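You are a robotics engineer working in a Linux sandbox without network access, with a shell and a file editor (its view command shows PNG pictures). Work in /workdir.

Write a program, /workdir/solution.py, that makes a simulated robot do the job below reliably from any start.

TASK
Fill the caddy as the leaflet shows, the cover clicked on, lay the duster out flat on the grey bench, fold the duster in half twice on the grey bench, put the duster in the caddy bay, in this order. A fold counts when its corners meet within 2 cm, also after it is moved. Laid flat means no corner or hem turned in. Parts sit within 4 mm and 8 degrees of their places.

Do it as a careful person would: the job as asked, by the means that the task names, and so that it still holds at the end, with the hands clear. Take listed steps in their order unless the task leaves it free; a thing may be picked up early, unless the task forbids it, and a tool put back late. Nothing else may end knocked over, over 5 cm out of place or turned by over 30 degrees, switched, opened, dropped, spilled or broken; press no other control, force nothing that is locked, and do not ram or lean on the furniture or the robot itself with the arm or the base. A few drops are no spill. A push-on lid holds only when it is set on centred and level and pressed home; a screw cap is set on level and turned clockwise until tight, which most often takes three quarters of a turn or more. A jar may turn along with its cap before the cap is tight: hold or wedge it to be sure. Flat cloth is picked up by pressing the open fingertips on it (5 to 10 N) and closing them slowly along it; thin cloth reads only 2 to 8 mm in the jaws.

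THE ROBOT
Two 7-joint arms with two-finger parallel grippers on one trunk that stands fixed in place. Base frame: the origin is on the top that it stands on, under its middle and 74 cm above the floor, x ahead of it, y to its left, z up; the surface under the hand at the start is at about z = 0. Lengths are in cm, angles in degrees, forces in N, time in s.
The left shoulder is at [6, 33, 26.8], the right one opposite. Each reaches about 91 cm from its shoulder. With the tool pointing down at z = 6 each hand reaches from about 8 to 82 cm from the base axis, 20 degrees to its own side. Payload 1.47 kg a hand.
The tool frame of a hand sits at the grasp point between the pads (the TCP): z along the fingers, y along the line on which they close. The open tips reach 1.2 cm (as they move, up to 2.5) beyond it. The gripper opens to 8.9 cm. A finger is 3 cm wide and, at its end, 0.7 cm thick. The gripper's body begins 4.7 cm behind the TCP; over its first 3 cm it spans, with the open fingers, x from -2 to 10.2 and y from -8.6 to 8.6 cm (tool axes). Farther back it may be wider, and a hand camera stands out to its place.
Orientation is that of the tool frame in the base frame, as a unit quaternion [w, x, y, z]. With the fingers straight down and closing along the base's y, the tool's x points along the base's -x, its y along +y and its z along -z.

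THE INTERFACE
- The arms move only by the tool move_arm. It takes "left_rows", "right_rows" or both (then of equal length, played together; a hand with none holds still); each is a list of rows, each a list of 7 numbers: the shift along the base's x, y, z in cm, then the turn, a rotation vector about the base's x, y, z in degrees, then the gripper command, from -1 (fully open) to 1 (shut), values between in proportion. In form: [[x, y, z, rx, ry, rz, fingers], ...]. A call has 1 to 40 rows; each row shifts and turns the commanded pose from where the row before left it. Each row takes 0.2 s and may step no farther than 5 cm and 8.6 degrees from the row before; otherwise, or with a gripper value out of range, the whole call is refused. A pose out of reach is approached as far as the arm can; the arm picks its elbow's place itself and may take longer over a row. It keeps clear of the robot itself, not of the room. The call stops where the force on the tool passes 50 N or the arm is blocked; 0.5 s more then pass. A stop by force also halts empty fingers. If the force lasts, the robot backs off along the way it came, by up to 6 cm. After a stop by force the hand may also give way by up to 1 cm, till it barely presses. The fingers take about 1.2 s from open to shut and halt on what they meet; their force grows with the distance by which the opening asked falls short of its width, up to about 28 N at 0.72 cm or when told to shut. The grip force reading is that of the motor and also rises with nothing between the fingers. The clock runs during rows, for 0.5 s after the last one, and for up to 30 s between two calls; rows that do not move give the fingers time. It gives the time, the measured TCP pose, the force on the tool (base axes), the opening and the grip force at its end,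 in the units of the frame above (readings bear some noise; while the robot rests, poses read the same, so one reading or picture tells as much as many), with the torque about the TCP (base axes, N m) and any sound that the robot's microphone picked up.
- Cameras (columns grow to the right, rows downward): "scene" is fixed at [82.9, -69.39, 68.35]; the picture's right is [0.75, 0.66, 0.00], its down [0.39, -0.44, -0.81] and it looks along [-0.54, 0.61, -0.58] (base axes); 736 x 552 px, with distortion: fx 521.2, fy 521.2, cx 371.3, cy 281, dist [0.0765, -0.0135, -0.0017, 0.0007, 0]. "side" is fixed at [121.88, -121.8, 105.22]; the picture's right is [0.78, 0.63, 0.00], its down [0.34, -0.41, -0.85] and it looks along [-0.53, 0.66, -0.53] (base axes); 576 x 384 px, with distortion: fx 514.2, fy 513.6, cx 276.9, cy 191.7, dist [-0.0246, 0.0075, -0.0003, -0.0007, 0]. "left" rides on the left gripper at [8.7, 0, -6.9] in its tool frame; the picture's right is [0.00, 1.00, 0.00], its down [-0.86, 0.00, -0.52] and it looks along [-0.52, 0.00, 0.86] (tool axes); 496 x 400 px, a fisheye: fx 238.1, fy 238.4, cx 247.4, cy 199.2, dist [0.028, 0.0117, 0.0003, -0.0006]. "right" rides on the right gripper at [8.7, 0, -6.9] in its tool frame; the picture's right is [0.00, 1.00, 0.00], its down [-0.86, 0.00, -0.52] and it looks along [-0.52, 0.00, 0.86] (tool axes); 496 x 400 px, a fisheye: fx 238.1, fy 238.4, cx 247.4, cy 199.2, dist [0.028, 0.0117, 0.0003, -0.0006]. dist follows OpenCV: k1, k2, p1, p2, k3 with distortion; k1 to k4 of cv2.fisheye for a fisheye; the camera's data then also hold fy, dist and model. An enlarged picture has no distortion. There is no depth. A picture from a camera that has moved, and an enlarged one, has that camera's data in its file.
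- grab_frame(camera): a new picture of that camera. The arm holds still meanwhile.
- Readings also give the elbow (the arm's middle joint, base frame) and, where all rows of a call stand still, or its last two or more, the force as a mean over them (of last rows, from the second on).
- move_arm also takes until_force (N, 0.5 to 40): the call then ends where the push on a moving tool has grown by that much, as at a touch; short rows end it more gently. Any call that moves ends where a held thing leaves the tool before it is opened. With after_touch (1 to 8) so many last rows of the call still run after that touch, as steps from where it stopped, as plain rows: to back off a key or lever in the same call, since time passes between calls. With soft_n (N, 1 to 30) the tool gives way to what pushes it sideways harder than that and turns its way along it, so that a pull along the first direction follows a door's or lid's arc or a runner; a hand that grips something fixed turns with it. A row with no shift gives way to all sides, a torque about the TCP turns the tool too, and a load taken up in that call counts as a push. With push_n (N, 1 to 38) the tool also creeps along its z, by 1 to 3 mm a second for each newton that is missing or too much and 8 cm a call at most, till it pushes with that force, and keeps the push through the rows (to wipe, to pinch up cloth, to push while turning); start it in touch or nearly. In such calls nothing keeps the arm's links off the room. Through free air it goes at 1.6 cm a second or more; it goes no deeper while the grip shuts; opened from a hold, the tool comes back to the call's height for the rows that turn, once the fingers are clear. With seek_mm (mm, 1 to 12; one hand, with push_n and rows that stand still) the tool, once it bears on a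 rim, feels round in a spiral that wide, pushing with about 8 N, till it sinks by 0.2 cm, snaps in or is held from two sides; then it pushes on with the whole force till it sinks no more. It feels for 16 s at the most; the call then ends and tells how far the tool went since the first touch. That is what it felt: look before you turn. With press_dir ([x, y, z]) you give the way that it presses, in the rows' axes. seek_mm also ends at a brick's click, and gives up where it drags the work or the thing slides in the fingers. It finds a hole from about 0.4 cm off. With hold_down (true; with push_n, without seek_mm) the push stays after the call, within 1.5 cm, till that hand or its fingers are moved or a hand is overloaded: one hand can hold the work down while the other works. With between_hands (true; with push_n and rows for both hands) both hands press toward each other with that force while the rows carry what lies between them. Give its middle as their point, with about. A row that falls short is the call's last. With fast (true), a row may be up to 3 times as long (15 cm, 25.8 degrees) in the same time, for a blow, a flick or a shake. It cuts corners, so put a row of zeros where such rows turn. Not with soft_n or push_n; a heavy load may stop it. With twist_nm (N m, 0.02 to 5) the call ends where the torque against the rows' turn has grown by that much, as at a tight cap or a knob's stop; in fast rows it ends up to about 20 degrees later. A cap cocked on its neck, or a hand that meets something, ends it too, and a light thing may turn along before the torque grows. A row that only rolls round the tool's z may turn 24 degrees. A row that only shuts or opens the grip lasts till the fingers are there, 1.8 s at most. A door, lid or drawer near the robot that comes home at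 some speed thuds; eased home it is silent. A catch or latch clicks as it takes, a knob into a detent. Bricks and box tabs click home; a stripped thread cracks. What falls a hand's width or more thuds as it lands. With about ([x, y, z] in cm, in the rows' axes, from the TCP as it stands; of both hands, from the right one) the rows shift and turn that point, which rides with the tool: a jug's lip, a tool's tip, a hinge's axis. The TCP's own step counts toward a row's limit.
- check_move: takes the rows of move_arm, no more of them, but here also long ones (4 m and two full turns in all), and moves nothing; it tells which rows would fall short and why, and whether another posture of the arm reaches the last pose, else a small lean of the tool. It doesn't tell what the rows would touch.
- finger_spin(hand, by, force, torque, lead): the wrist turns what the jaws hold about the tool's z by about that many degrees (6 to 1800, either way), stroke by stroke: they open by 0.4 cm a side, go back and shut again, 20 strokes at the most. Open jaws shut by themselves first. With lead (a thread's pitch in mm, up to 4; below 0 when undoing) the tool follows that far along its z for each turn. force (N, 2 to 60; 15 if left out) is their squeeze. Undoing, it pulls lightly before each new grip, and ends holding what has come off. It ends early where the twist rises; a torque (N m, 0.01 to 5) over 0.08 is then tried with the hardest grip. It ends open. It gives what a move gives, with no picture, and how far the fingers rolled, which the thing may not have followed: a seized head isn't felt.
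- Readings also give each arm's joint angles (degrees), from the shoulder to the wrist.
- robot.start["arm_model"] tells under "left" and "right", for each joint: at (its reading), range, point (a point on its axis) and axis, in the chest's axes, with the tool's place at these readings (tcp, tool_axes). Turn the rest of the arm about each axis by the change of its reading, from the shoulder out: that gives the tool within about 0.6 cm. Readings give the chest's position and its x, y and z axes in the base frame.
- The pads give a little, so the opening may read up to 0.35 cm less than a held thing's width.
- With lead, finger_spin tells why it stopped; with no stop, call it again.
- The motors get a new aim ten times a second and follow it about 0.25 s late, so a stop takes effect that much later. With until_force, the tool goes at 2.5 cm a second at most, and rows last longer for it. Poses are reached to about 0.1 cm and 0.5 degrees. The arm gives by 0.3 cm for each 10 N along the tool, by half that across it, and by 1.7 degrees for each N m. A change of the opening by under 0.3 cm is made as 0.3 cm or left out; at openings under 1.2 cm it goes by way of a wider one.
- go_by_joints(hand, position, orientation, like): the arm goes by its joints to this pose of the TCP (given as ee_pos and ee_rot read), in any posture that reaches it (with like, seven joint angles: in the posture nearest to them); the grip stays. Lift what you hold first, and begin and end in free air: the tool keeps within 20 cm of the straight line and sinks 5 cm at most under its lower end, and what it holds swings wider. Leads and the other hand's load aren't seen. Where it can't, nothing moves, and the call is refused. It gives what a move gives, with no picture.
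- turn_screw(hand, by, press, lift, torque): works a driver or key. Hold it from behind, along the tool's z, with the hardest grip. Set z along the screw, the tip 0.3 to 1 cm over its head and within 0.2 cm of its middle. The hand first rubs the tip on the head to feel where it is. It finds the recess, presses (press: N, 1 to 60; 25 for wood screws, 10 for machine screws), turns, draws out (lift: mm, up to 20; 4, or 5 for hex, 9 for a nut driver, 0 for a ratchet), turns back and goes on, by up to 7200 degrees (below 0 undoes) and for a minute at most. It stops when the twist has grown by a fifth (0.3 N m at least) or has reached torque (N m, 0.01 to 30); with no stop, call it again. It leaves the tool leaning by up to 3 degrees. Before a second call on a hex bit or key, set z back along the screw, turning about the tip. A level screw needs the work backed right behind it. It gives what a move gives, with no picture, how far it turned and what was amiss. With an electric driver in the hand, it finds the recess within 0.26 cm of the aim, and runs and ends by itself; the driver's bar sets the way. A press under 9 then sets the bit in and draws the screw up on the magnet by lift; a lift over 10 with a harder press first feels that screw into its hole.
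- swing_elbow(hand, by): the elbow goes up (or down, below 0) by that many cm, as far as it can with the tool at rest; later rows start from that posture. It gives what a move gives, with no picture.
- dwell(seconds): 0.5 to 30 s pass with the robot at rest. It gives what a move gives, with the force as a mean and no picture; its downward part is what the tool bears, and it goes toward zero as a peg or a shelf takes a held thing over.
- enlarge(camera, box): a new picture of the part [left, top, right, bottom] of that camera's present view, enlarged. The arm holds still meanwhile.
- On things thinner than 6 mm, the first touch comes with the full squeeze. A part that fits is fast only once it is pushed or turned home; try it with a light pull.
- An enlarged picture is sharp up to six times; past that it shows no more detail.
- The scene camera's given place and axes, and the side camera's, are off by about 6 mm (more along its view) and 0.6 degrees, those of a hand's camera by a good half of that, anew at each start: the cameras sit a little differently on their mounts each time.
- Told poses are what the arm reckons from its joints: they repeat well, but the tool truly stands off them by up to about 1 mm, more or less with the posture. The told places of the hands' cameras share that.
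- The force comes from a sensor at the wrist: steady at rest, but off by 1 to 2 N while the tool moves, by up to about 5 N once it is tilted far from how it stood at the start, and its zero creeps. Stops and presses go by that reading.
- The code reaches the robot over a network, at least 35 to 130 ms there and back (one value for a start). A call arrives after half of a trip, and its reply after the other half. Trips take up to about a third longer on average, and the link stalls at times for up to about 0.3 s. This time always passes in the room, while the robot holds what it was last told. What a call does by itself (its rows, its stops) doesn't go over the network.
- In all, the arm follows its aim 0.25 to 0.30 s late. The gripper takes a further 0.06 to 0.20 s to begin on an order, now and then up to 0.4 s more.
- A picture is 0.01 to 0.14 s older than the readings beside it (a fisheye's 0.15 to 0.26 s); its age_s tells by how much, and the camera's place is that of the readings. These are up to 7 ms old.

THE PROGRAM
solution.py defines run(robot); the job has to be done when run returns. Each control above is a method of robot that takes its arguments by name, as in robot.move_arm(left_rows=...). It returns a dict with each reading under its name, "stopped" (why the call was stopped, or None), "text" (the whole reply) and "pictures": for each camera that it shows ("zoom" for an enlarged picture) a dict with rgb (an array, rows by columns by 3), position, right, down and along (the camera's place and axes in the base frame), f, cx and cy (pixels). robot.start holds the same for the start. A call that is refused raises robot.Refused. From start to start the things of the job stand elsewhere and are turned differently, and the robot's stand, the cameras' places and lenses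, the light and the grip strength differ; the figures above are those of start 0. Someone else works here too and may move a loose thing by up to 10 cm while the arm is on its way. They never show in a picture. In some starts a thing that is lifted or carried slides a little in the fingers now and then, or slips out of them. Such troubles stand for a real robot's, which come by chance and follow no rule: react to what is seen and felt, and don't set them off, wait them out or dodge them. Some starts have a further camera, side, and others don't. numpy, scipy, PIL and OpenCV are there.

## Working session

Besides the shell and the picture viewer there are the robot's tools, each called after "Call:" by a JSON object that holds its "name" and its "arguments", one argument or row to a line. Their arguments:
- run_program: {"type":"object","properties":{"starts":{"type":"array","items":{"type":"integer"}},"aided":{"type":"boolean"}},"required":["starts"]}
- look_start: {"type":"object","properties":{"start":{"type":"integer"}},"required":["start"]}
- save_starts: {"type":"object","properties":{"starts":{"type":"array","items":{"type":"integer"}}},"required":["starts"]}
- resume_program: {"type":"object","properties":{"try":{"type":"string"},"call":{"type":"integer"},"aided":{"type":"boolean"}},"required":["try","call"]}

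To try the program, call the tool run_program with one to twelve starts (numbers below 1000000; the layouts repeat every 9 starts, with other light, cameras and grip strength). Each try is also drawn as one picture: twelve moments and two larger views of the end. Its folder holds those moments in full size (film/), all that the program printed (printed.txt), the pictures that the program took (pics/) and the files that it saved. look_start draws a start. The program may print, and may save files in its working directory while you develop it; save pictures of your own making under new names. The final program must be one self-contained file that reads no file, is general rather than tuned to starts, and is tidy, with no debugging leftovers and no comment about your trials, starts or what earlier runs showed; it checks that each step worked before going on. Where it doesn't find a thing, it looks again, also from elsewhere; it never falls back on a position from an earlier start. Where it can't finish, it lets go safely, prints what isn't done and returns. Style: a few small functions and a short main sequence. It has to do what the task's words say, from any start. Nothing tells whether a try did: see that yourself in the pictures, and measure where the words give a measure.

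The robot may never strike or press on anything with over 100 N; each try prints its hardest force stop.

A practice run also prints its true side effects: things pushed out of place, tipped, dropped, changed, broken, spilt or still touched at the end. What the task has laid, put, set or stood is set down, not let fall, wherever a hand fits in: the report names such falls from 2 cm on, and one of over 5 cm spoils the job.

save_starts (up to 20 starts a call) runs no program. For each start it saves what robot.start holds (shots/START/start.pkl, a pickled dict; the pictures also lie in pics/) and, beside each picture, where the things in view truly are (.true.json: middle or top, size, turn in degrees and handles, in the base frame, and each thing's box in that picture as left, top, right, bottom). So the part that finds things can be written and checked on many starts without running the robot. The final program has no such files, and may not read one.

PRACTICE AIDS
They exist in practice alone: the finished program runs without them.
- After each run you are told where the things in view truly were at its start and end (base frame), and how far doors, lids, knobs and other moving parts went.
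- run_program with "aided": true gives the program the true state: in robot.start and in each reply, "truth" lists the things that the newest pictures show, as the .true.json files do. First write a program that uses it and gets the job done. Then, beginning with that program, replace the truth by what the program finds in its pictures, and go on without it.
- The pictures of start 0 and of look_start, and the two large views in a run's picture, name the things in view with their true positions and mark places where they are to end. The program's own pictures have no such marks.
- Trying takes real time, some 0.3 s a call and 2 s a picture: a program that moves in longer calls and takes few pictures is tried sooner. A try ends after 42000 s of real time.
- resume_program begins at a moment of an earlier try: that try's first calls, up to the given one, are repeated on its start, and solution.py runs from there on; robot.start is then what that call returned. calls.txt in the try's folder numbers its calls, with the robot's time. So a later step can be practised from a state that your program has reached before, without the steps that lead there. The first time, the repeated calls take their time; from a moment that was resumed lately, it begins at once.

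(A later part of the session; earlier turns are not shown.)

```bash
cd /workdir && wc -l src/*.py && cat src/a_base.py src/b_arm.py src/c_sight.py
```

```text
   69 src/a_base.py
  278 src/b_arm.py
  171 src/c_sight.py
   57 src/d_things.py
   98 src/e_eyes.py
  218 src/f_parts.py
  121 src/g_duster.py
  355 src/h_fold.py
   30 src/z_main.py
 1397 total
"""Fill the cleaning caddy, then spread, fold and stow the duster.

Lengths are in cm, angles in degrees and forces in N, all in the robot's base frame.
"""
from collections import namedtuple
from itertools import combinations, compress, islice, permutations, product

import cv2
import numpy as np
from scipy.ndimage import gaussian_filter, map_coordinates, minimum_filter1d
from scipy.spatial import ConvexHull
from scipy.spatial.transform import Rotation

HANDS = ('left', 'right')
UP = np.array([0., 0., 1.])
OPEN = 8.9
HOVER = 20.
AMPLE = 2.5
PARK = {'left': ((50, 48, 45), 90), 'right': ((16, -68, 48), 180)}
# Posts are upright cylinders that the arms keep clear of: x, y, radius, top.
MAST = [(0, 0, 6, 10), (5, 0, 4, 10), (-1, 0, 3.5, 30), (-5, 0, 5, 85)]


class Setback(Exception):
    """A step didn't work; the robot looks again and retries."""


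# ---------------------------------------------------------------- geometry

def unit(v):
    return np.asarray(v, float) / np.linalg.norm(v, axis=-1, keepdims=True)


def heading(angle):
    return np.array([np.cos(np.radians(angle)), np.sin(np.radians(angle)), 0.])


def bearing(v):
    return np.degrees(np.arctan2(v[1], v[0]))


def at_height(p, z):
    return np.array([p[0], p[1], z], float)


def turn(axis, angle):
    return cv2.Rodrigues(np.radians(angle) * np.asarray(axis, float))[0]


def lean(toward, angle):
    """The turn that tips an upright thing toward a heading."""
    return turn(heading(toward + 90), angle)


def down(yaw, tilt=0.):
    """Tool axes with the fingers down, the camera behind the heading and the wrist tipped along it."""
    return lean(yaw, tilt) @ turn(UP, yaw) @ np.diag([-1., 1., -1.])


def tip_length(width):
    """How far the fingertips reach beyond the TCP at an opening."""
    return np.sqrt(5.5 ** 2 - (width / 2 - .9) ** 2) - 3


def by_tips(tips, axes, width):
    """The waypoint (TCP, tool axes, opening) that puts the fingertips at a place."""
    return tips - tip_length(width) * axes[:, 2], axes, width


# ---------------------------------------------------------------- arms

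class Arm:
    """Kinematics and rough shape of one arm, for many postures at once."""

    def __init__(self, model, chest):
        self.at = np.array(model['at'])
        self.range = np.array(model['range'])
        self.points = np.array(model['point']) + chest
        self.axes = np.array([unit(axis) for axis in model['axis']])
        self.tcp = np.array(model['tcp']) + chest
        self.tool = Rotation.from_matrix(np.array(model['tool_axes']).T).as_matrix()
        self.shoulder = self.points[0]

    def forward(self, q):
        """The TCP, the tool's axes, and each joint's point and axis."""
        spin, shift = np.tile(np.eye(3), (len(q), 1, 1)), np.zeros((len(q), 3))
        points, axes = [], []
        for point, axis, angle in zip(self.points, self.axes, np.radians(q - self.at).T):
            points.append(spin @ point + shift)
            axes.append(spin @ axis)
            cross = np.cross(np.eye(3), axis)
            spin = spin @ (np.eye(3) + np.multiply.outer(np.sin(angle), cross)
                           + np.multiply.outer(1 - np.cos(angle), cross @ cross))
            shift = points[-1] - spin @ point
        return spin @ self.tcp + shift, spin @ self.tool, np.stack(points, 1), np.stack(axes, 1)

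    def reach(self, q, p, axes, rounds=3, free=np.ones(7)):
        """The postures that least joint motion leads to, and by how much they miss."""
        for _ in range(rounds):
            tcp, tool, points, pivots = self.forward(q)
            gain = np.concatenate([np.cross(pivots, tcp[:, None] - points) / 30, pivots], 2) * free[:, None]
            miss = np.c_[(p - tcp) / 30, np.cross(tool, axes, axis=1).sum(2) / 2]
            step = (gain @ np.linalg.solve(gain.swapaxes(1, 2) @ gain + 1e-3 * np.eye(6), miss[..., None]))[..., 0]
            q = q + np.degrees(step / np.maximum(1, 2 * np.abs(step).max(1, keepdims=True)))
        return q, 30 * np.linalg.norm(miss, axis=1)

    def upright(self, p, axes):
        """The postures with the elbow straight up that reach these poses."""
        q = np.tile([0., 0, 0, 125, 0, 55, 0], (len(p), 1))
        q[:, 0] = bearing((p - 20 * axes[:, :, 2] - self.shoulder).T) * self.axes[0, 2]
        roll = self.forward(q)[1].swapaxes(1, 2) @ axes
        q[:, 6] = bearing([roll[:, 0, 0] + roll[:, 1, 1], roll[:, 1, 0] - roll[:, 0, 1]])
        q[:, 6] *= np.sign(self.axes[6] @ self.tool[:, 2])
        q = self.reach(q, p, axes, 12, np.array([1, 1, 0, 1, 1, 1, 1]))[0]
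        q[:, 6] = (q[:, 6] + 180) % 360 - 180
        return q

    def balls(self, q, width):
        """Balls (x, y, z, radius) that cover the fingers (the first four), the hand and the arm."""
        tcp, tool, points, axes = self.forward(q)
        knuckle, back = np.interp(width, [0, 4, OPEN], [4.4, 6.1, 7.7]), np.interp(width, [0, 4, OPEN], [4.4, 5.1, 7])
        half = [(0, width / 2 + .2, tip_length(width) - 1.4, 1.4), (0, width / 2 + .8, -2.4, 1.5),
                (0, knuckle, -back, 1), (.4, 2.6, -7.4, 2.9), (0, 1.6, -12.5, 3.9)]
        hand = np.array([(x, side * y, z, r) for x, y, z, r in half for side in (1, -1)]
                        + [(-3.7, 0, -10, 2.6), (9.2, 0, -8.3, 1.9), (5.5, 0, -10.7, 1.2), (0, 0, -18, 4.3),
                           (0, 0, -24.7, 5)])
        wrist, elbow = points[:, 5], points[:, 3]
        back = axes[:, 4] * np.sign(((elbow - wrist) * axes[:, 4]).sum(1, keepdims=True))
        links = [wrist + k * back for k in (0, 10, 20, 30)] + [elbow, (points[:, 2] + self.shoulder) / 2]
        links += [points[:, 0] + k * axes[:, 1] for k in (-8, 8)] + [points[:, 0] - k * UP for k in (0, 10, 20)]
        centres = np.concatenate([tcp[:, None] + hand[:, :3] @ tool.swapaxes(1, 2), np.stack(links, 1)], 1)
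        return centres, np.r_[hand[:, 3], 6.5, 6, 6, 7, 7.5, 8, 7, 7, 9, 8.8, 9]

    def ease(self, q):
        """How far (in cm, roughly) a posture is from a joint's end, a stretched arm or an elbow far behind."""
        elbow = self.forward(q)[2][:, 3]
        slack = np.minimum(q - self.range[:, 0], self.range[:, 1] - q).min(1)
        behind = np.max([(elbow - self.shoulder) @ heading(np.copysign(way, self.shoulder[1])) for way in (130, 155, 180)], 0)
        return np.min([(slack - 5) / 4, (q[:, 3] - 38) / 8, (np.abs(q[:, 5]) - 8) / 4, (13.5 - behind) / 2,
                       (elbow[:, 2] - 30) / 2], 0)


def between(start, end, share):
    """Waypoints part of the way from start to end."""
    swing = Rotation.from_matrix(end[1] @ start[1].swapaxes(-1, -2)).as_rotvec()
    return (start[0] + share * (end[0] - start[0]), Rotation.from_rotvec(share * swing).as_matrix() @ start[1],
            start[2] + share * (end[2] - start[2]))


def steps_needed(start, end, length, angle):
    swing = Rotation.from_matrix(end[1] @ start[1].swapaxes(-1, -2)).magnitude()
    shift = np.linalg.norm(end[0] - start[0], axis=-1)
    return int(np.ceil(max(np.max(shift) / length, np.degrees(np.max(swing)) / angle, 1)))


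def gap(one, other):
    """The least distance between two sets of balls."""
    (a, ra), (b, rb) = one, other
    square = (a ** 2).sum(-1)[..., None] + (b ** 2).sum(-1)[..., None, :] - 2 * a @ b.swapaxes(-1, -2)
    return (np.sqrt(np.maximum(square, 0)) - ra[:, None] - rb).min((-1, -2))


def post_gap(balls, posts):
    centres, radii = balls
    posts = np.array(posts, float)
    aside = np.linalg.norm(centres[:, :, None, :2] - posts[:, :2], axis=3) - posts[:, 2]
    above = centres[:, :, None, 2] - posts[:, 3]
    return (np.hypot(np.maximum(aside, 0), np.maximum(above, 0)) - radii[:, None]).min((1, 2))


class Rig:
    """Plans and makes the arms' moves. A stroke gives each hand that takes part a list of waypoints."""

    def __init__(self, robot):
        self.robot, self.now = robot, robot.start
        chest = np.array(robot.start['chest position'])
        self.arms = {h: Arm(robot.start['arm_model'][h], chest) for h in HANDS}
        self.asked = {h: self.width(h) for h in HANDS}
        self.rest = {h: (np.array(p, float), down(yaw), OPEN) for h, (p, yaw) in PARK.items()}
        self.posts, self.sounds = {}, ''
        self.chance, self.whim = np.random.default_rng(0), 0

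    def width(self, hand):
        return self.now[hand + '_grip_width']

    def pose(self, hand):
        axes = Rotation.from_quat(np.roll(self.now[hand + '_ee_rot'], -1)).as_matrix()
        return np.array(self.now[hand + '_ee_pos']), axes, self.asked[hand]

    def posture(self, hand, waypoint):
        return self.arms[hand].upright(waypoint[0][None], waypoint[1][None])

    def sweep(self, paths, ignore=()):
        """Steps through many paths for each hand, all with the same openings.

        Yields the balls of both arms, and the room that each moving one has on its own.
        """
        paths = {h: [(np.array([path[k][0] for path in many]), np.array([path[k][1] for path in many]), way[2])
                     for k, way in enumerate(many[0])] for h, many in paths.items()}
        posts = sum((group for name, group in self.posts.items() if name not in ignore), MAST)
        q = {h: self.arms[h].upright(*path[0][:2]) for h, path in paths.items()}
        balls, room = {h: self.arms[h].balls(self.posture(h, self.rest[h]), OPEN) for h in HANDS}, {}
        for k in range(len(next(iter(paths.values())))):
            legs = {h: (path[max(k - 1, 0)], path[k]) for h, path in paths.items()}
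            count = max(steps_needed(*leg, 5, 20) for leg in legs.values())
            for share in np.arange(1, count + 1) / count:
                for h, leg in legs.items():
                    p, axes, width = between(*leg, share)
                    q[h], miss = self.arms[h].reach(q[h], p, axes)
                    balls[h] = centres, radii = self.arms[h].balls(q[h], width)
                    own = gap((centres[:, :15], radii[:15]), (centres[:, -6:], radii[-6:]))
                    room[h] = np.min([self.arms[h].ease(q[h]), np.where(miss > .3, -miss, np.inf), own,
                                      post_gap(balls[h], posts) - .3, 2 * ((centres[..., 2] - radii)[:, 4:-3].min(1) - 1)], 0)
                yield balls['left'], balls['right'], room

    def margins(self, strokes, ignore=()):
        """The least room that each stroke leaves."""
        steps = self.sweep({h: [stroke[h] for stroke in strokes] for h in strokes[0]}, ignore)
        return np.min([np.min([gap(left, right), *room.values()], 0) for left, right, room in steps], 0)

    def choose(self, options, ignore=()):
        """Of (cost, stroke, ...) options, the one that best weighs its cost against the room it leaves, if any is safe.

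        The whim blurs the costs, so that a retry goes about it in another way.
        """
        best, top, groups = None, -np.inf, {}
        options = sorted(((cost + self.whim * self.chance.random(), *rest) for cost, *rest in options), key=lambda o: o[0])
        for k, option in enumerate(options):
            kind = str([(h, [way[2] for way in path]) for h, path in option[1].items()])
            groups.setdefault((k // 200, kind), []).append(option)
        for group in groups.values():
            if AMPLE - group[0][0] > top:
                room = self.margins([option[1] for option in group], ignore)
                worth = np.where(room > 0, np.minimum(room, AMPLE) - [option[0] for option in group], -np.inf)
                if worth.max() > top:
                    best, top = group[worth.argmax()], worth.max()
        return best

    def pairs(self, paths):
        """The best (cost, stroke) options for both hands that can be made of each hand's (cost, path) options."""
        fit = {}
        for hand, options in paths.items():
            room = self.margins([{hand: path} for _, path in options]) if options else np.zeros(0)
            fit[hand] = sorted(compress(options, room > 0), key=lambda option: option[0])[:50]
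            if not fit[hand]:
                return []
        steps = self.sweep({hand: [path for _, path in options] for hand, options in fit.items()})
        least = np.min([np.minimum(gap((left[0][:, None], left[1]), right), np.minimum.outer(room['left'], room['right']))
                        for left, right, room in steps], 0).ravel()
        options = [(left[0] + right[0], {'left': left[1], 'right': right[1]}) for left, right in product(*map(fit.get, HANDS))]
        order = np.argsort([cost for cost, _ in options] - np.minimum(least, AMPLE))
        return [options[k] for k in order if least[k] > 0][:40]

    def follow(self, stroke, pace=3., **how):
        """Moves through the waypoints in straight lines, pace cm to a row. Tells why it stopped, if it did."""
        last, rows = {h: self.pose(h) for h in stroke}, {h: [] for h in stroke}
        for ways in zip(*stroke.values()):
            count = max(steps_needed(last[h], way, pace, min(8, 4 * pace)) for h, way in zip(stroke, ways))
            for h, (p, axes, width) in zip(stroke, ways):
                swing = Rotation.from_matrix(axes @ last[h][1].T).as_rotvec(degrees=True)
                rows[h] += [[*(p - last[h][0]) / count, *swing / count, w]
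                            for w in np.linspace(last[h][2], width, count + 1)[1:]]
                last[h] = p, axes, width
        return self.play(rows, **how)

    def play(self, rows, **how):
        """Plays rows of shift, turn and opening."""
        for first in range(0, len(next(iter(rows.values()))), 40):
            part = {h: np.array(rows[h][first:first + 40], float) for h in rows}
            self.asked.update({h: part[h][-1, 6] for h in part})
            self.now = self.robot.move_arm(**{h + '_rows': np.c_[r[:, :6], np.clip(1 - 2 * r[:, 6] / OPEN, -1, 1)].tolist()
                                              for h, r in part.items()}, **how)
            self.sounds += self.now.get('heard', '')
            if self.now['stopped'] or 'out of reach' in self.now['text']:
                return self.now['stopped'] or 'out of reach'
        return None

    def move(self, stroke, pace=3., least=-1, **how):
        """Follows a stroke to its end, or to a touch if asked. What the fingers hold is lost at an opening under least."""
        for ways in zip(*stroke.values()):
            for _ in range(3):
                stopped = self.follow({hand: [way] for hand, way in zip(stroke, ways)}, pace, **how)
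                if min(map(self.width, stroke)) < least:
                    raise Setback('it slipped out of the fingers')
                if 'left the tool' not in str(stopped):
                    break
            if stopped and not how:
                raise Setback(stopped)

    def grip(self, hands, width):
        return self.play({h: [[0, 0, 0, 0, 0, 0, width]] for h in hands})

    def rise(self):
        """Lifts each hand that is still low."""
        poses = {h: self.pose(h) for h in HANDS}
        low = {h: [(at_height(p, HOVER), axes, width)] for h, (p, axes, width) in poses.items() if p[2] < HOVER - 3}
        if low:
            self.follow(low)

    def let_go(self):
        """Sets down whatever the hands hold, and lifts them."""
        held = {h: self.pose(h) for h in HANDS if self.asked[h] == 0 and self.width(h) > .25}
        if held:
            self.follow({h: [(at_height(p, 3), axes, 0)] for h, (p, axes, _) in held.items()}, .5, until_force=4)
            self.grip(held, min(OPEN, max(map(self.width, held)) + 2.5))
        self.rise()

    def jump(self, hand, waypoint):
        """Takes an empty hand by its joints to a waypoint, ending with the elbow up."""
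        start, end = np.array(self.now[hand + '_joint angles']), self.posture(hand, waypoint)[0]
        if np.abs(end - start).max() < 8 and np.linalg.norm(self.pose(hand)[0] - waypoint[0]) < .3:
            return
        postures = np.linspace(start, end, 2 + int(abs(end[0] - start[0]) / 65))[1:]
        places, tools = self.arms[hand].forward(postures)[:2]
        places[-1], tools[-1] = waypoint[:2]
        for p, axes, like in zip(places, tools, postures):
            quaternion = np.roll(Rotation.from_matrix(axes).as_quat(), 1)
            self.now = self.robot.go_by_joints(hand=hand, position=p.tolist(), orientation=quaternion.tolist(),
                                               like=like.tolist())
            if self.now['stopped']:
                raise Setback(self.now['stopped'])

    def begin(self, stroke):
        """Brings the hands to a stroke's first waypoints and parks the one that has no part in it."""
        self.rise()
        if len(stroke) == 2:
            self.jump('left', self.rest['left'])
        for hand in sorted(HANDS[::-1], key=lambda h: h in stroke):
            self.jump(hand, stroke[hand][0] if hand in stroke else self.rest[hand])
        for hand, path in stroke.items():
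            if abs(self.asked[hand] - path[0][2]) > .2:
                self.grip([hand], path[0][2])

    def take_up(self, options, ignore=()):
        """Chooses a stroke and begins it, passing over those whose start the robot refuses."""
        options = list(options)
        for _ in range(5):
            option = self.choose(options, ignore)
            if option is None:
                raise Setback('no safe way for the arms')
            try:
                self.begin(option[1])
                return option
            except self.robot.Refused:
                hand, path = next(iter(option[1].items()))
                options = [o for o in options if hand not in o[1] or np.abs(o[1][hand][0][1] - path[0][1]).max() > .3]
        raise Setback('the robot finds no way to the start')

# ---------------------------------------------------------------- pictures

# Hue, its spread and the least strength of each colour, after balancing on the grey bench.
COLOURS = {'red': (0, 11, .33), 'orange': (20, 8.5, .35), 'wood': (33, 7, .18), 'yellow': (46, 9, .3),
           'green': (148, 26, .04), 'teal': (179, 13, .23), 'blue': (203, 12, .27)}


class View:
    """A hand camera's picture. The fix is that camera's shift and turn on its mount."""

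    def __init__(self, picture, hand, fix):
        self.picture, self.hand, self.fix = picture, hand, fix
        self.origin = np.array(picture['position'])
        self.axes = np.array([picture['right'], picture['down'], picture['along']])
        rgb = cv2.GaussianBlur(picture['rgb'].astype(np.float32), (0, 0), .8) + 4
        grey = rgb[(rgb.min(2) > .7 * rgb.max(2)) & (rgb.max(2) > 40)]
        if len(grey):
            rgb /= np.median(grey / grey.mean(1, keepdims=True), axis=0)
        self.rgb, self.maps = rgb, {}

    def local(self, points):
        return ((points - self.origin) @ self.axes.T - self.fix[:3]) @ turn(self.fix[3:], 1)

    def project(self, points):
        ray, picture = self.local(points), self.picture
        scale = 1 / np.maximum(ray[..., 2], 1e-3)
        if picture.get('model') == 'fisheye':
            aside = np.hypot(ray[..., 0], ray[..., 1]) + 1e-9
            angle = np.arctan2(aside, ray[..., 2])
            scale = angle * np.polyval([*picture['dist'][::-1], 1], angle ** 2) / aside
        focus = picture['f'], picture.get('fy', picture['f'])
        return ray[..., :2] * scale[..., None] * focus + (picture['cx'], picture['cy'])

    def likeness(self, colour):
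        """A picture that is higher by about 1 where it has this colour."""
        if colour not in self.maps:
            red, green, blue = np.moveaxis(self.rgb, 2, 0)
            if colour == 'white':
                self.maps[colour] = 3.5 * np.log(self.rgb.min(2)) - np.clip(11 * np.log(green / red), 0, 1)
            elif colour == 'dark':
                self.maps[colour] = np.clip(1.6 * np.log(np.median(green) / self.rgb.max(2)) - .8, 0, 1)
            elif colour == 'felt':
                self.maps[colour] = (np.clip(8 * np.log(blue / green), -.5, .5) - 2.2 * np.log(self.rgb.max(2))
                                     - 2 * self.likeness('red'))
            else:
                hue, spread, strength = COLOURS[colour]
                tint = (red - (green + blue) / 2 + .866j * (green - blue)) / self.rgb.max(2) / np.exp(1j * np.radians(hue))
                self.maps[colour] = (np.clip(tint.real / strength - .5, 0, 1)
                                     * np.clip(2.5 - 2 * np.abs(np.angle(tint, deg=True)) / spread, 0, 1))
        return self.maps[colour]

    def read(self, colour, pixels):
        """The likeness at these pixels, NaN outside the picture."""
        return map_coordinates(self.likeness(colour), [pixels[..., 1], pixels[..., 0]], order=1, cval=np.nan)


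class Piece:
    """A convex solid of one colour, in the frame of the thing that it belongs to."""

    def __init__(self, colour, points):
        self.colour, self.points, self.hull = colour, np.array(points), ConvexHull(points)
        self.middle = self.points.mean(0)

    def outline(self, eye):
        """Evenly spaced points on the outline that the eye sees, and its outward normals."""
        front = self.hull.equations @ [*eye, 1] > 0
        facet, corner = np.nonzero(front[:, None] & ~front[self.hull.neighbors])
        start, end = (self.points[self.hull.simplices[facet, corner - k]] for k in (1, 2))
        normals = np.cross(end - start, start - eye)
        lengths = np.linalg.norm(normals, axis=1) / np.linalg.norm(start - eye, axis=1)
        normals = unit(normals * np.sign((normals * (start - self.middle)).sum(1, keepdims=True)))
        marks = np.r_[0, np.cumsum(lengths)]
        count = int(12 * np.sqrt(marks[-1]))
        share, edge = np.modf(np.interp((np.arange(count) + .5) * marks[-1] / count, marks, np.arange(len(marks))))
        edge = edge.astype(int)
        return start[edge] + share[:, None] * (end - start)[edge], normals[edge]

    def met(self, eye, points):
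        """How far along the ray to each point it enters this piece (1 at the point, inf if never)."""
        near, far = self.hull.equations @ [*eye, 1], np.c_[points, np.ones(len(points))] @ self.hull.equations.T
        share = near / (near - far + 1e-12)
        enter, leave = np.where(near > far, share, -np.inf).max(1), np.where(near > far, np.inf, share).min(1)
        return np.where(enter < leave, enter, np.inf)


def barrel(colour, *rings, x=0, y=0):
    return Piece(colour, [radius * heading(a) + (x, y, z) for radius, z in rings for a in range(0, 360, 15)])


def block(colour, length, width, low, high, x=0, y=0):
    return Piece(colour, list(product((x - length / 2, x + length / 2), (y - width / 2, y + width / 2), (low, high))))


def edges(view, pieces, pose, span):
    """Looks across a thing's outline, span cm each way, for the edges in the picture.

    Gives the outline's points and normals, the edges' offsets from them, and how clear the edges are.
    """
    p, axes = pose
    eye, found = (view.origin - p) @ axes, []
    step = max(.025, .6 * np.linalg.norm(eye) / view.picture['f'], span / 25)
    count = int(np.ceil(span / step))
    offsets = step * np.arange(-count - 3, count + 4)
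    for piece in pieces:
        points, normals = piece.outline(eye)
        seen = np.ones(len(points), bool)
        for other in pieces:
            if other is not piece:
                seen &= other.met(eye, points + .15 * normals) > (9 if other.colour == piece.colour else .985)
        points, normals = p + points[seen] @ axes.T, normals[seen] @ axes.T
        line = view.read(piece.colour, view.project(points[:, None] + offsets[:, None] * normals[:, None]))
        drop = sum(weight * (line[:, 3 - k:-3 - k] - line[:, 3 + k:][:, :2 * count + 1])
                   for k, weight in ((1, .25), (2, .45), (3, .3)))
        best = np.argmax(np.nan_to_num(drop) * (1 - .4 * (offsets[3:-3] / offsets[-4]) ** 2), 1)
        found.append(np.c_[points, normals, offsets[3:-3][best], np.clip(drop[np.arange(len(best)), best], 0, 1)])
    found = np.concatenate(found)
    found = found[np.isfinite(found[:, 7])]
    return found[:, :3], found[:, 3:6], found[:, 6], found[:, 7]


def fit(views, pieces, pose, loose, spans, fixes=()):
    """Moves a pose, and the cameras' fixes if given, till the outlines lie on the pictures' edges.

    loose tells how freely it may shift along and turn about x, y and z. Gives the pose and a score up to 1.
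    """
    p, axes = pose
    slack = np.r_[loose, [.3, .3, .3, .35, .35, .35] * len(fixes)]
    moved = np.r_[np.zeros(6), np.ravel(fixes)]
    for span in spans:
        rows, gaps, weights = [], [], []
        centre = p + axes @ pieces[0].middle
        for view in views:
            points, normals, offsets, clear = edges(view, pieces, (p, axes), span)
            levers = np.radians(np.cross(points - centre, normals))
            camera = -np.c_[normals @ view.axes.T, np.radians(np.cross(points - view.origin, normals)) @ view.axes.T]
            rows.append(np.hstack([normals, levers] + [camera * (fix is view.fix) for fix in fixes]))
            gaps.append(offsets)
            weights.append(clear ** 2)
        rows, gaps, weights = map(np.concatenate, (rows, gaps, weights))
        change, noise = np.zeros(len(slack)), .05 + span / 4
        for _ in range(5):
            trust = weights / (noise ** 2 + (gaps - rows @ change) ** 2) / 5
            change = np.linalg.solve((rows.T * trust) @ rows + np.diag(slack ** -2.), (rows.T * trust) @ gaps - moved / slack ** 2)
        moved += change
        axes = turn(change[3:6], 1) @ axes
        p = centre + change[:3] - axes @ pieces[0].middle
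        for k, fix in enumerate(fixes, 1):
            fix[:] = moved[6 * k:6 * k + 6]
    clear = np.concatenate([edges(view, pieces, (p, axes), spans[-1] / 2)[3] for view in views])
    return (p, axes), clear.sum() / max(len(clear), 20)


def spots(views, piece, around, radius, heights):
    """The places where two views agree on a patch of a piece's colour and size, each with its long direction."""
    size = np.median(np.ptp(piece.points, axis=0)) / 2
    step = np.clip(size / 2.5, .3, 1.5)
    across = np.arange(-radius, radius, step)
    grid = np.stack(np.meshgrid(around[0] + across, around[1] + across, heights, indexing='ij'), -1)
    cuts = np.array([view.read(piece.colour, view.project(grid)) for view in views])
    seen = np.isfinite(cuts)
    cuts = np.where(seen, cuts, np.median(cuts[seen]) if seen.any() else 0)
    inner, outer = (gaussian_filter(cuts, (0, k * size / step, k * size / step, 0)) for k in (.5, 1.3))
    votes, shared = np.sort((inner - outer) * seen, 0)[-2], np.sort(cuts, 0)[-2]
    while votes.max() > .08:
        best = np.unravel_index(votes.argmax(), votes.shape)
        away = grid - grid[best]
        distance = np.linalg.norm(away, axis=3)
        patch = away[(distance < np.ptp(piece.points, axis=0).max() * .8) & (shared > shared[best] - .5)]
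        yield grid[best], bearing(np.linalg.eigh(np.cov(patch[:, :2].T, bias=True))[1][:, 1])
        votes[distance < 2.5 * size] = 0
```

```bash
cd /workdir && cat src/g_duster.py
```

```text
# ---------------------------------------------------------------- seeing the duster

SIDE = 29.6
PITCH = .25


def evenly(points):
    """Points PITCH cm apart round a closed line."""
    points = np.vstack([points, points[:1]])
    marks = np.r_[0, np.cumsum(np.linalg.norm(np.diff(points, axis=0), axis=1))]
    return np.stack([np.interp(np.arange(0, marks[-1], PITCH), marks, values) for values in points.T], 1)


def trace(views, around, radius, level):
    """The outline, seen from above, of the largest yellow patch that the views agree on at a level."""
    across = np.arange(-radius, radius, radius / 250)
    grid = np.stack(np.meshgrid(around[0] + across, around[1] + across, [level]), -1)[:, :, 0]
    cuts = []
    for view in views:
        ray = view.local(grid)
        above_fingers = ray[..., 1] < .16 * ray[..., 2]
        cuts.append(np.where(above_fingers, view.read('yellow', view.project(grid)), np.nan))
    mask = (np.fmin.reduce(cuts) > .5) & (np.isfinite(cuts).sum(0) > 1)
    lines = cv2.findContours(mask.astype(np.uint8), cv2.RETR_EXTERNAL, cv2.CHAIN_APPROX_NONE)[0]
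    line = max(lines, key=cv2.contourArea, default=[])
    if len(line) * radius / 250 < SIDE:
        return None
    return evenly(gaussian_filter(grid[line[::-1, 0, 1], line[::-1, 0, 0]] * (1, 1, 0), (1, 0), mode='wrap'))


def middle(outline):
    return (outline.min(0) + outline.max(0)) / 2


def see_duster(eyes, level):
    """The duster's outline, counter-clockwise, and the views. It is looked for where it was last, then all over."""
    for place in [eyes.duster, eyes.duster, (30, 0, 0), (35, 30, 0), (30, -30, 0)]:
        for _ in range(3):
            views = eyes.look(np.array(place), 52, 3, distance=48)
            outline = trace(views, place, 30, level)
            if outline is None:
                break
            seen_whole = np.linalg.norm(outline - place, axis=1).max() < 25
            place = eyes.duster = middle(outline)
            if seen_whole:
                return outline, views
    raise Setback('the duster is not to be found')


def box_of(outline, along):
    """The corners of the quadrangle that an outline follows, and how far it strays from it.

    They run counter-clockwise; the side from the first to the second is the one that faces along the direction.
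    """
    corners = np.c_[cv2.boxPoints(cv2.minAreaRect(outline[:, :2].astype(np.float32))), np.zeros(4)]
    corners = np.roll(corners, -np.argmax(unit(corners + np.roll(corners, -1, 0) - 2 * corners.mean(0)) @ along), 0)
    for band in (2, 1):
        sides = []
        for start, end in zip(corners, np.roll(corners, -1, 0)):
            way = unit(end - start)
            share, off = (outline - start) @ way / np.linalg.norm(end - start), (outline - start) @ np.cross(way, UP)
            near = outline[(np.abs(share - .5) < .45) & (np.abs(off) < band), :2]
            if len(near) < 10:
                return corners, np.inf
            dx, dy, x, y = cv2.fitLine(near, cv2.DIST_HUBER, .2, .01, .01)[:, 0]
            sides.append(np.cross((x, y, 1), (x + dx, y + dy, 1)))
        corners = np.cross(np.roll(sides, 1, 0), sides)
        corners = corners / corners[:, 2:] * (1, 1, 0)
    apart = np.linalg.norm(evenly(corners)[:, None] - outline, axis=2)
    return corners, max(apart.min(0).max(), apart.min(1).max())


def creasing(views, corners):
    """How strongly dark lines, as of a hem that is turned back, show on top of the twice folded duster."""
    shares = np.linspace(0, 1, 150)[:, None]
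    grid = np.linspace(corners[0] + shares * (corners[1] - corners[0]), corners[3] + shares * (corners[2] - corners[3]), 150)
    strengths = []
    for view in views:
        columns, rows = view.project(grid + 2.5 * UP).T
        shade = map_coordinates(np.log(view.rgb[..., :2].sum(2)), [rows, columns], order=1, mode='nearest')
        strengths.append(np.percentile((gaussian_filter(shade, 3.5) - gaussian_filter(shade, 1))[25:-25, 25:-25], 99.5))
    return np.median(strengths)


def tips_of(outline):
    """The outline's pointed places: how like a corner each is, where it is, and the ways that its edges run."""
    def edges_at(length):
        return [unit(np.roll(outline, k * int(length / PITCH), 0) - outline) for k in (-1, 1)]

    def angles(length):
        ahead, behind = edges_at(length)
        return np.degrees(np.arctan2(np.cross(ahead, behind)[:, 2], (ahead * behind).sum(1))) % 360

    sharp, wide, ways = angles(1), angles(3), edges_at(4.5)
    blend = (sharp + wide) / 2
    for k in np.nonzero((blend == minimum_filter1d(blend, int(5 / PITCH), mode='wrap')) & (blend < 145))[0]:
        yield -(abs(sharp[k] - 95) + abs(wide[k] - 90)) / 40, outline[k], [way[k] for way in ways]


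def lanes(eyes):
    """The best free squares between the things on the bench: cost, middle and direction away from the robot."""
    rims, found = {}, []
    for name, piece in (('caddy', SHAPES['caddy'][0]), ('board', SHAPES['board'][1])):
        p, axes = eyes.poses[name]
        rims[name] = evenly(p + piece.points[[0, 2, 6, 4]] @ axes.T)[::4] * (1, 1, 0)
    for name, feet in (('bases', [(*arm.shoulder[:2], 7) for arm in eyes.rig.arms.values()]), ('mast', MAST)):
        rims[name] = np.array([(x, y, 0) + r * heading(a) for x, y, r, *_ in feet for a in range(0, 360, 30)])
    bench = ConvexHull(np.vstack(list(rims.values()))[:, :2]).equations
    middles = np.array(list(product(range(15, 60), range(-30, 31), [0.])))
    for yaw in bearing(eyes.poses['caddy'][1][:, 0]) + np.arange(0, 360, 7.5):
        if heading(yaw)[0] < .45:
            continue
        axes = turn(UP, yaw)
        room = {name: np.abs((rim - middles[:, None]) @ axes).max(2).min(1) - SIDE / 2 for name, rim in rims.items()}
        over = (middles[:, :2] @ bench[:, :2].T + bench[:, 2] + np.abs(bench[:, :2] @ axes[:2]).sum(1) * SIDE / 2).max(1)
        cost = np.maximum(over - 3, 0) + sum(weight * np.maximum(wish - room[name], 0) for name, wish, weight in (
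            ('board', 1, 3), ('caddy', .5, 3), ('caddy', 1.5, 1), ('caddy', 6, .1), ('bases', 16, .4), ('mast', 12, .2)))
        found.append((cost.min(), middles[cost.argmin()], heading(yaw)))
    return sorted(found, key=lambda lane: lane[0])[:8]
```

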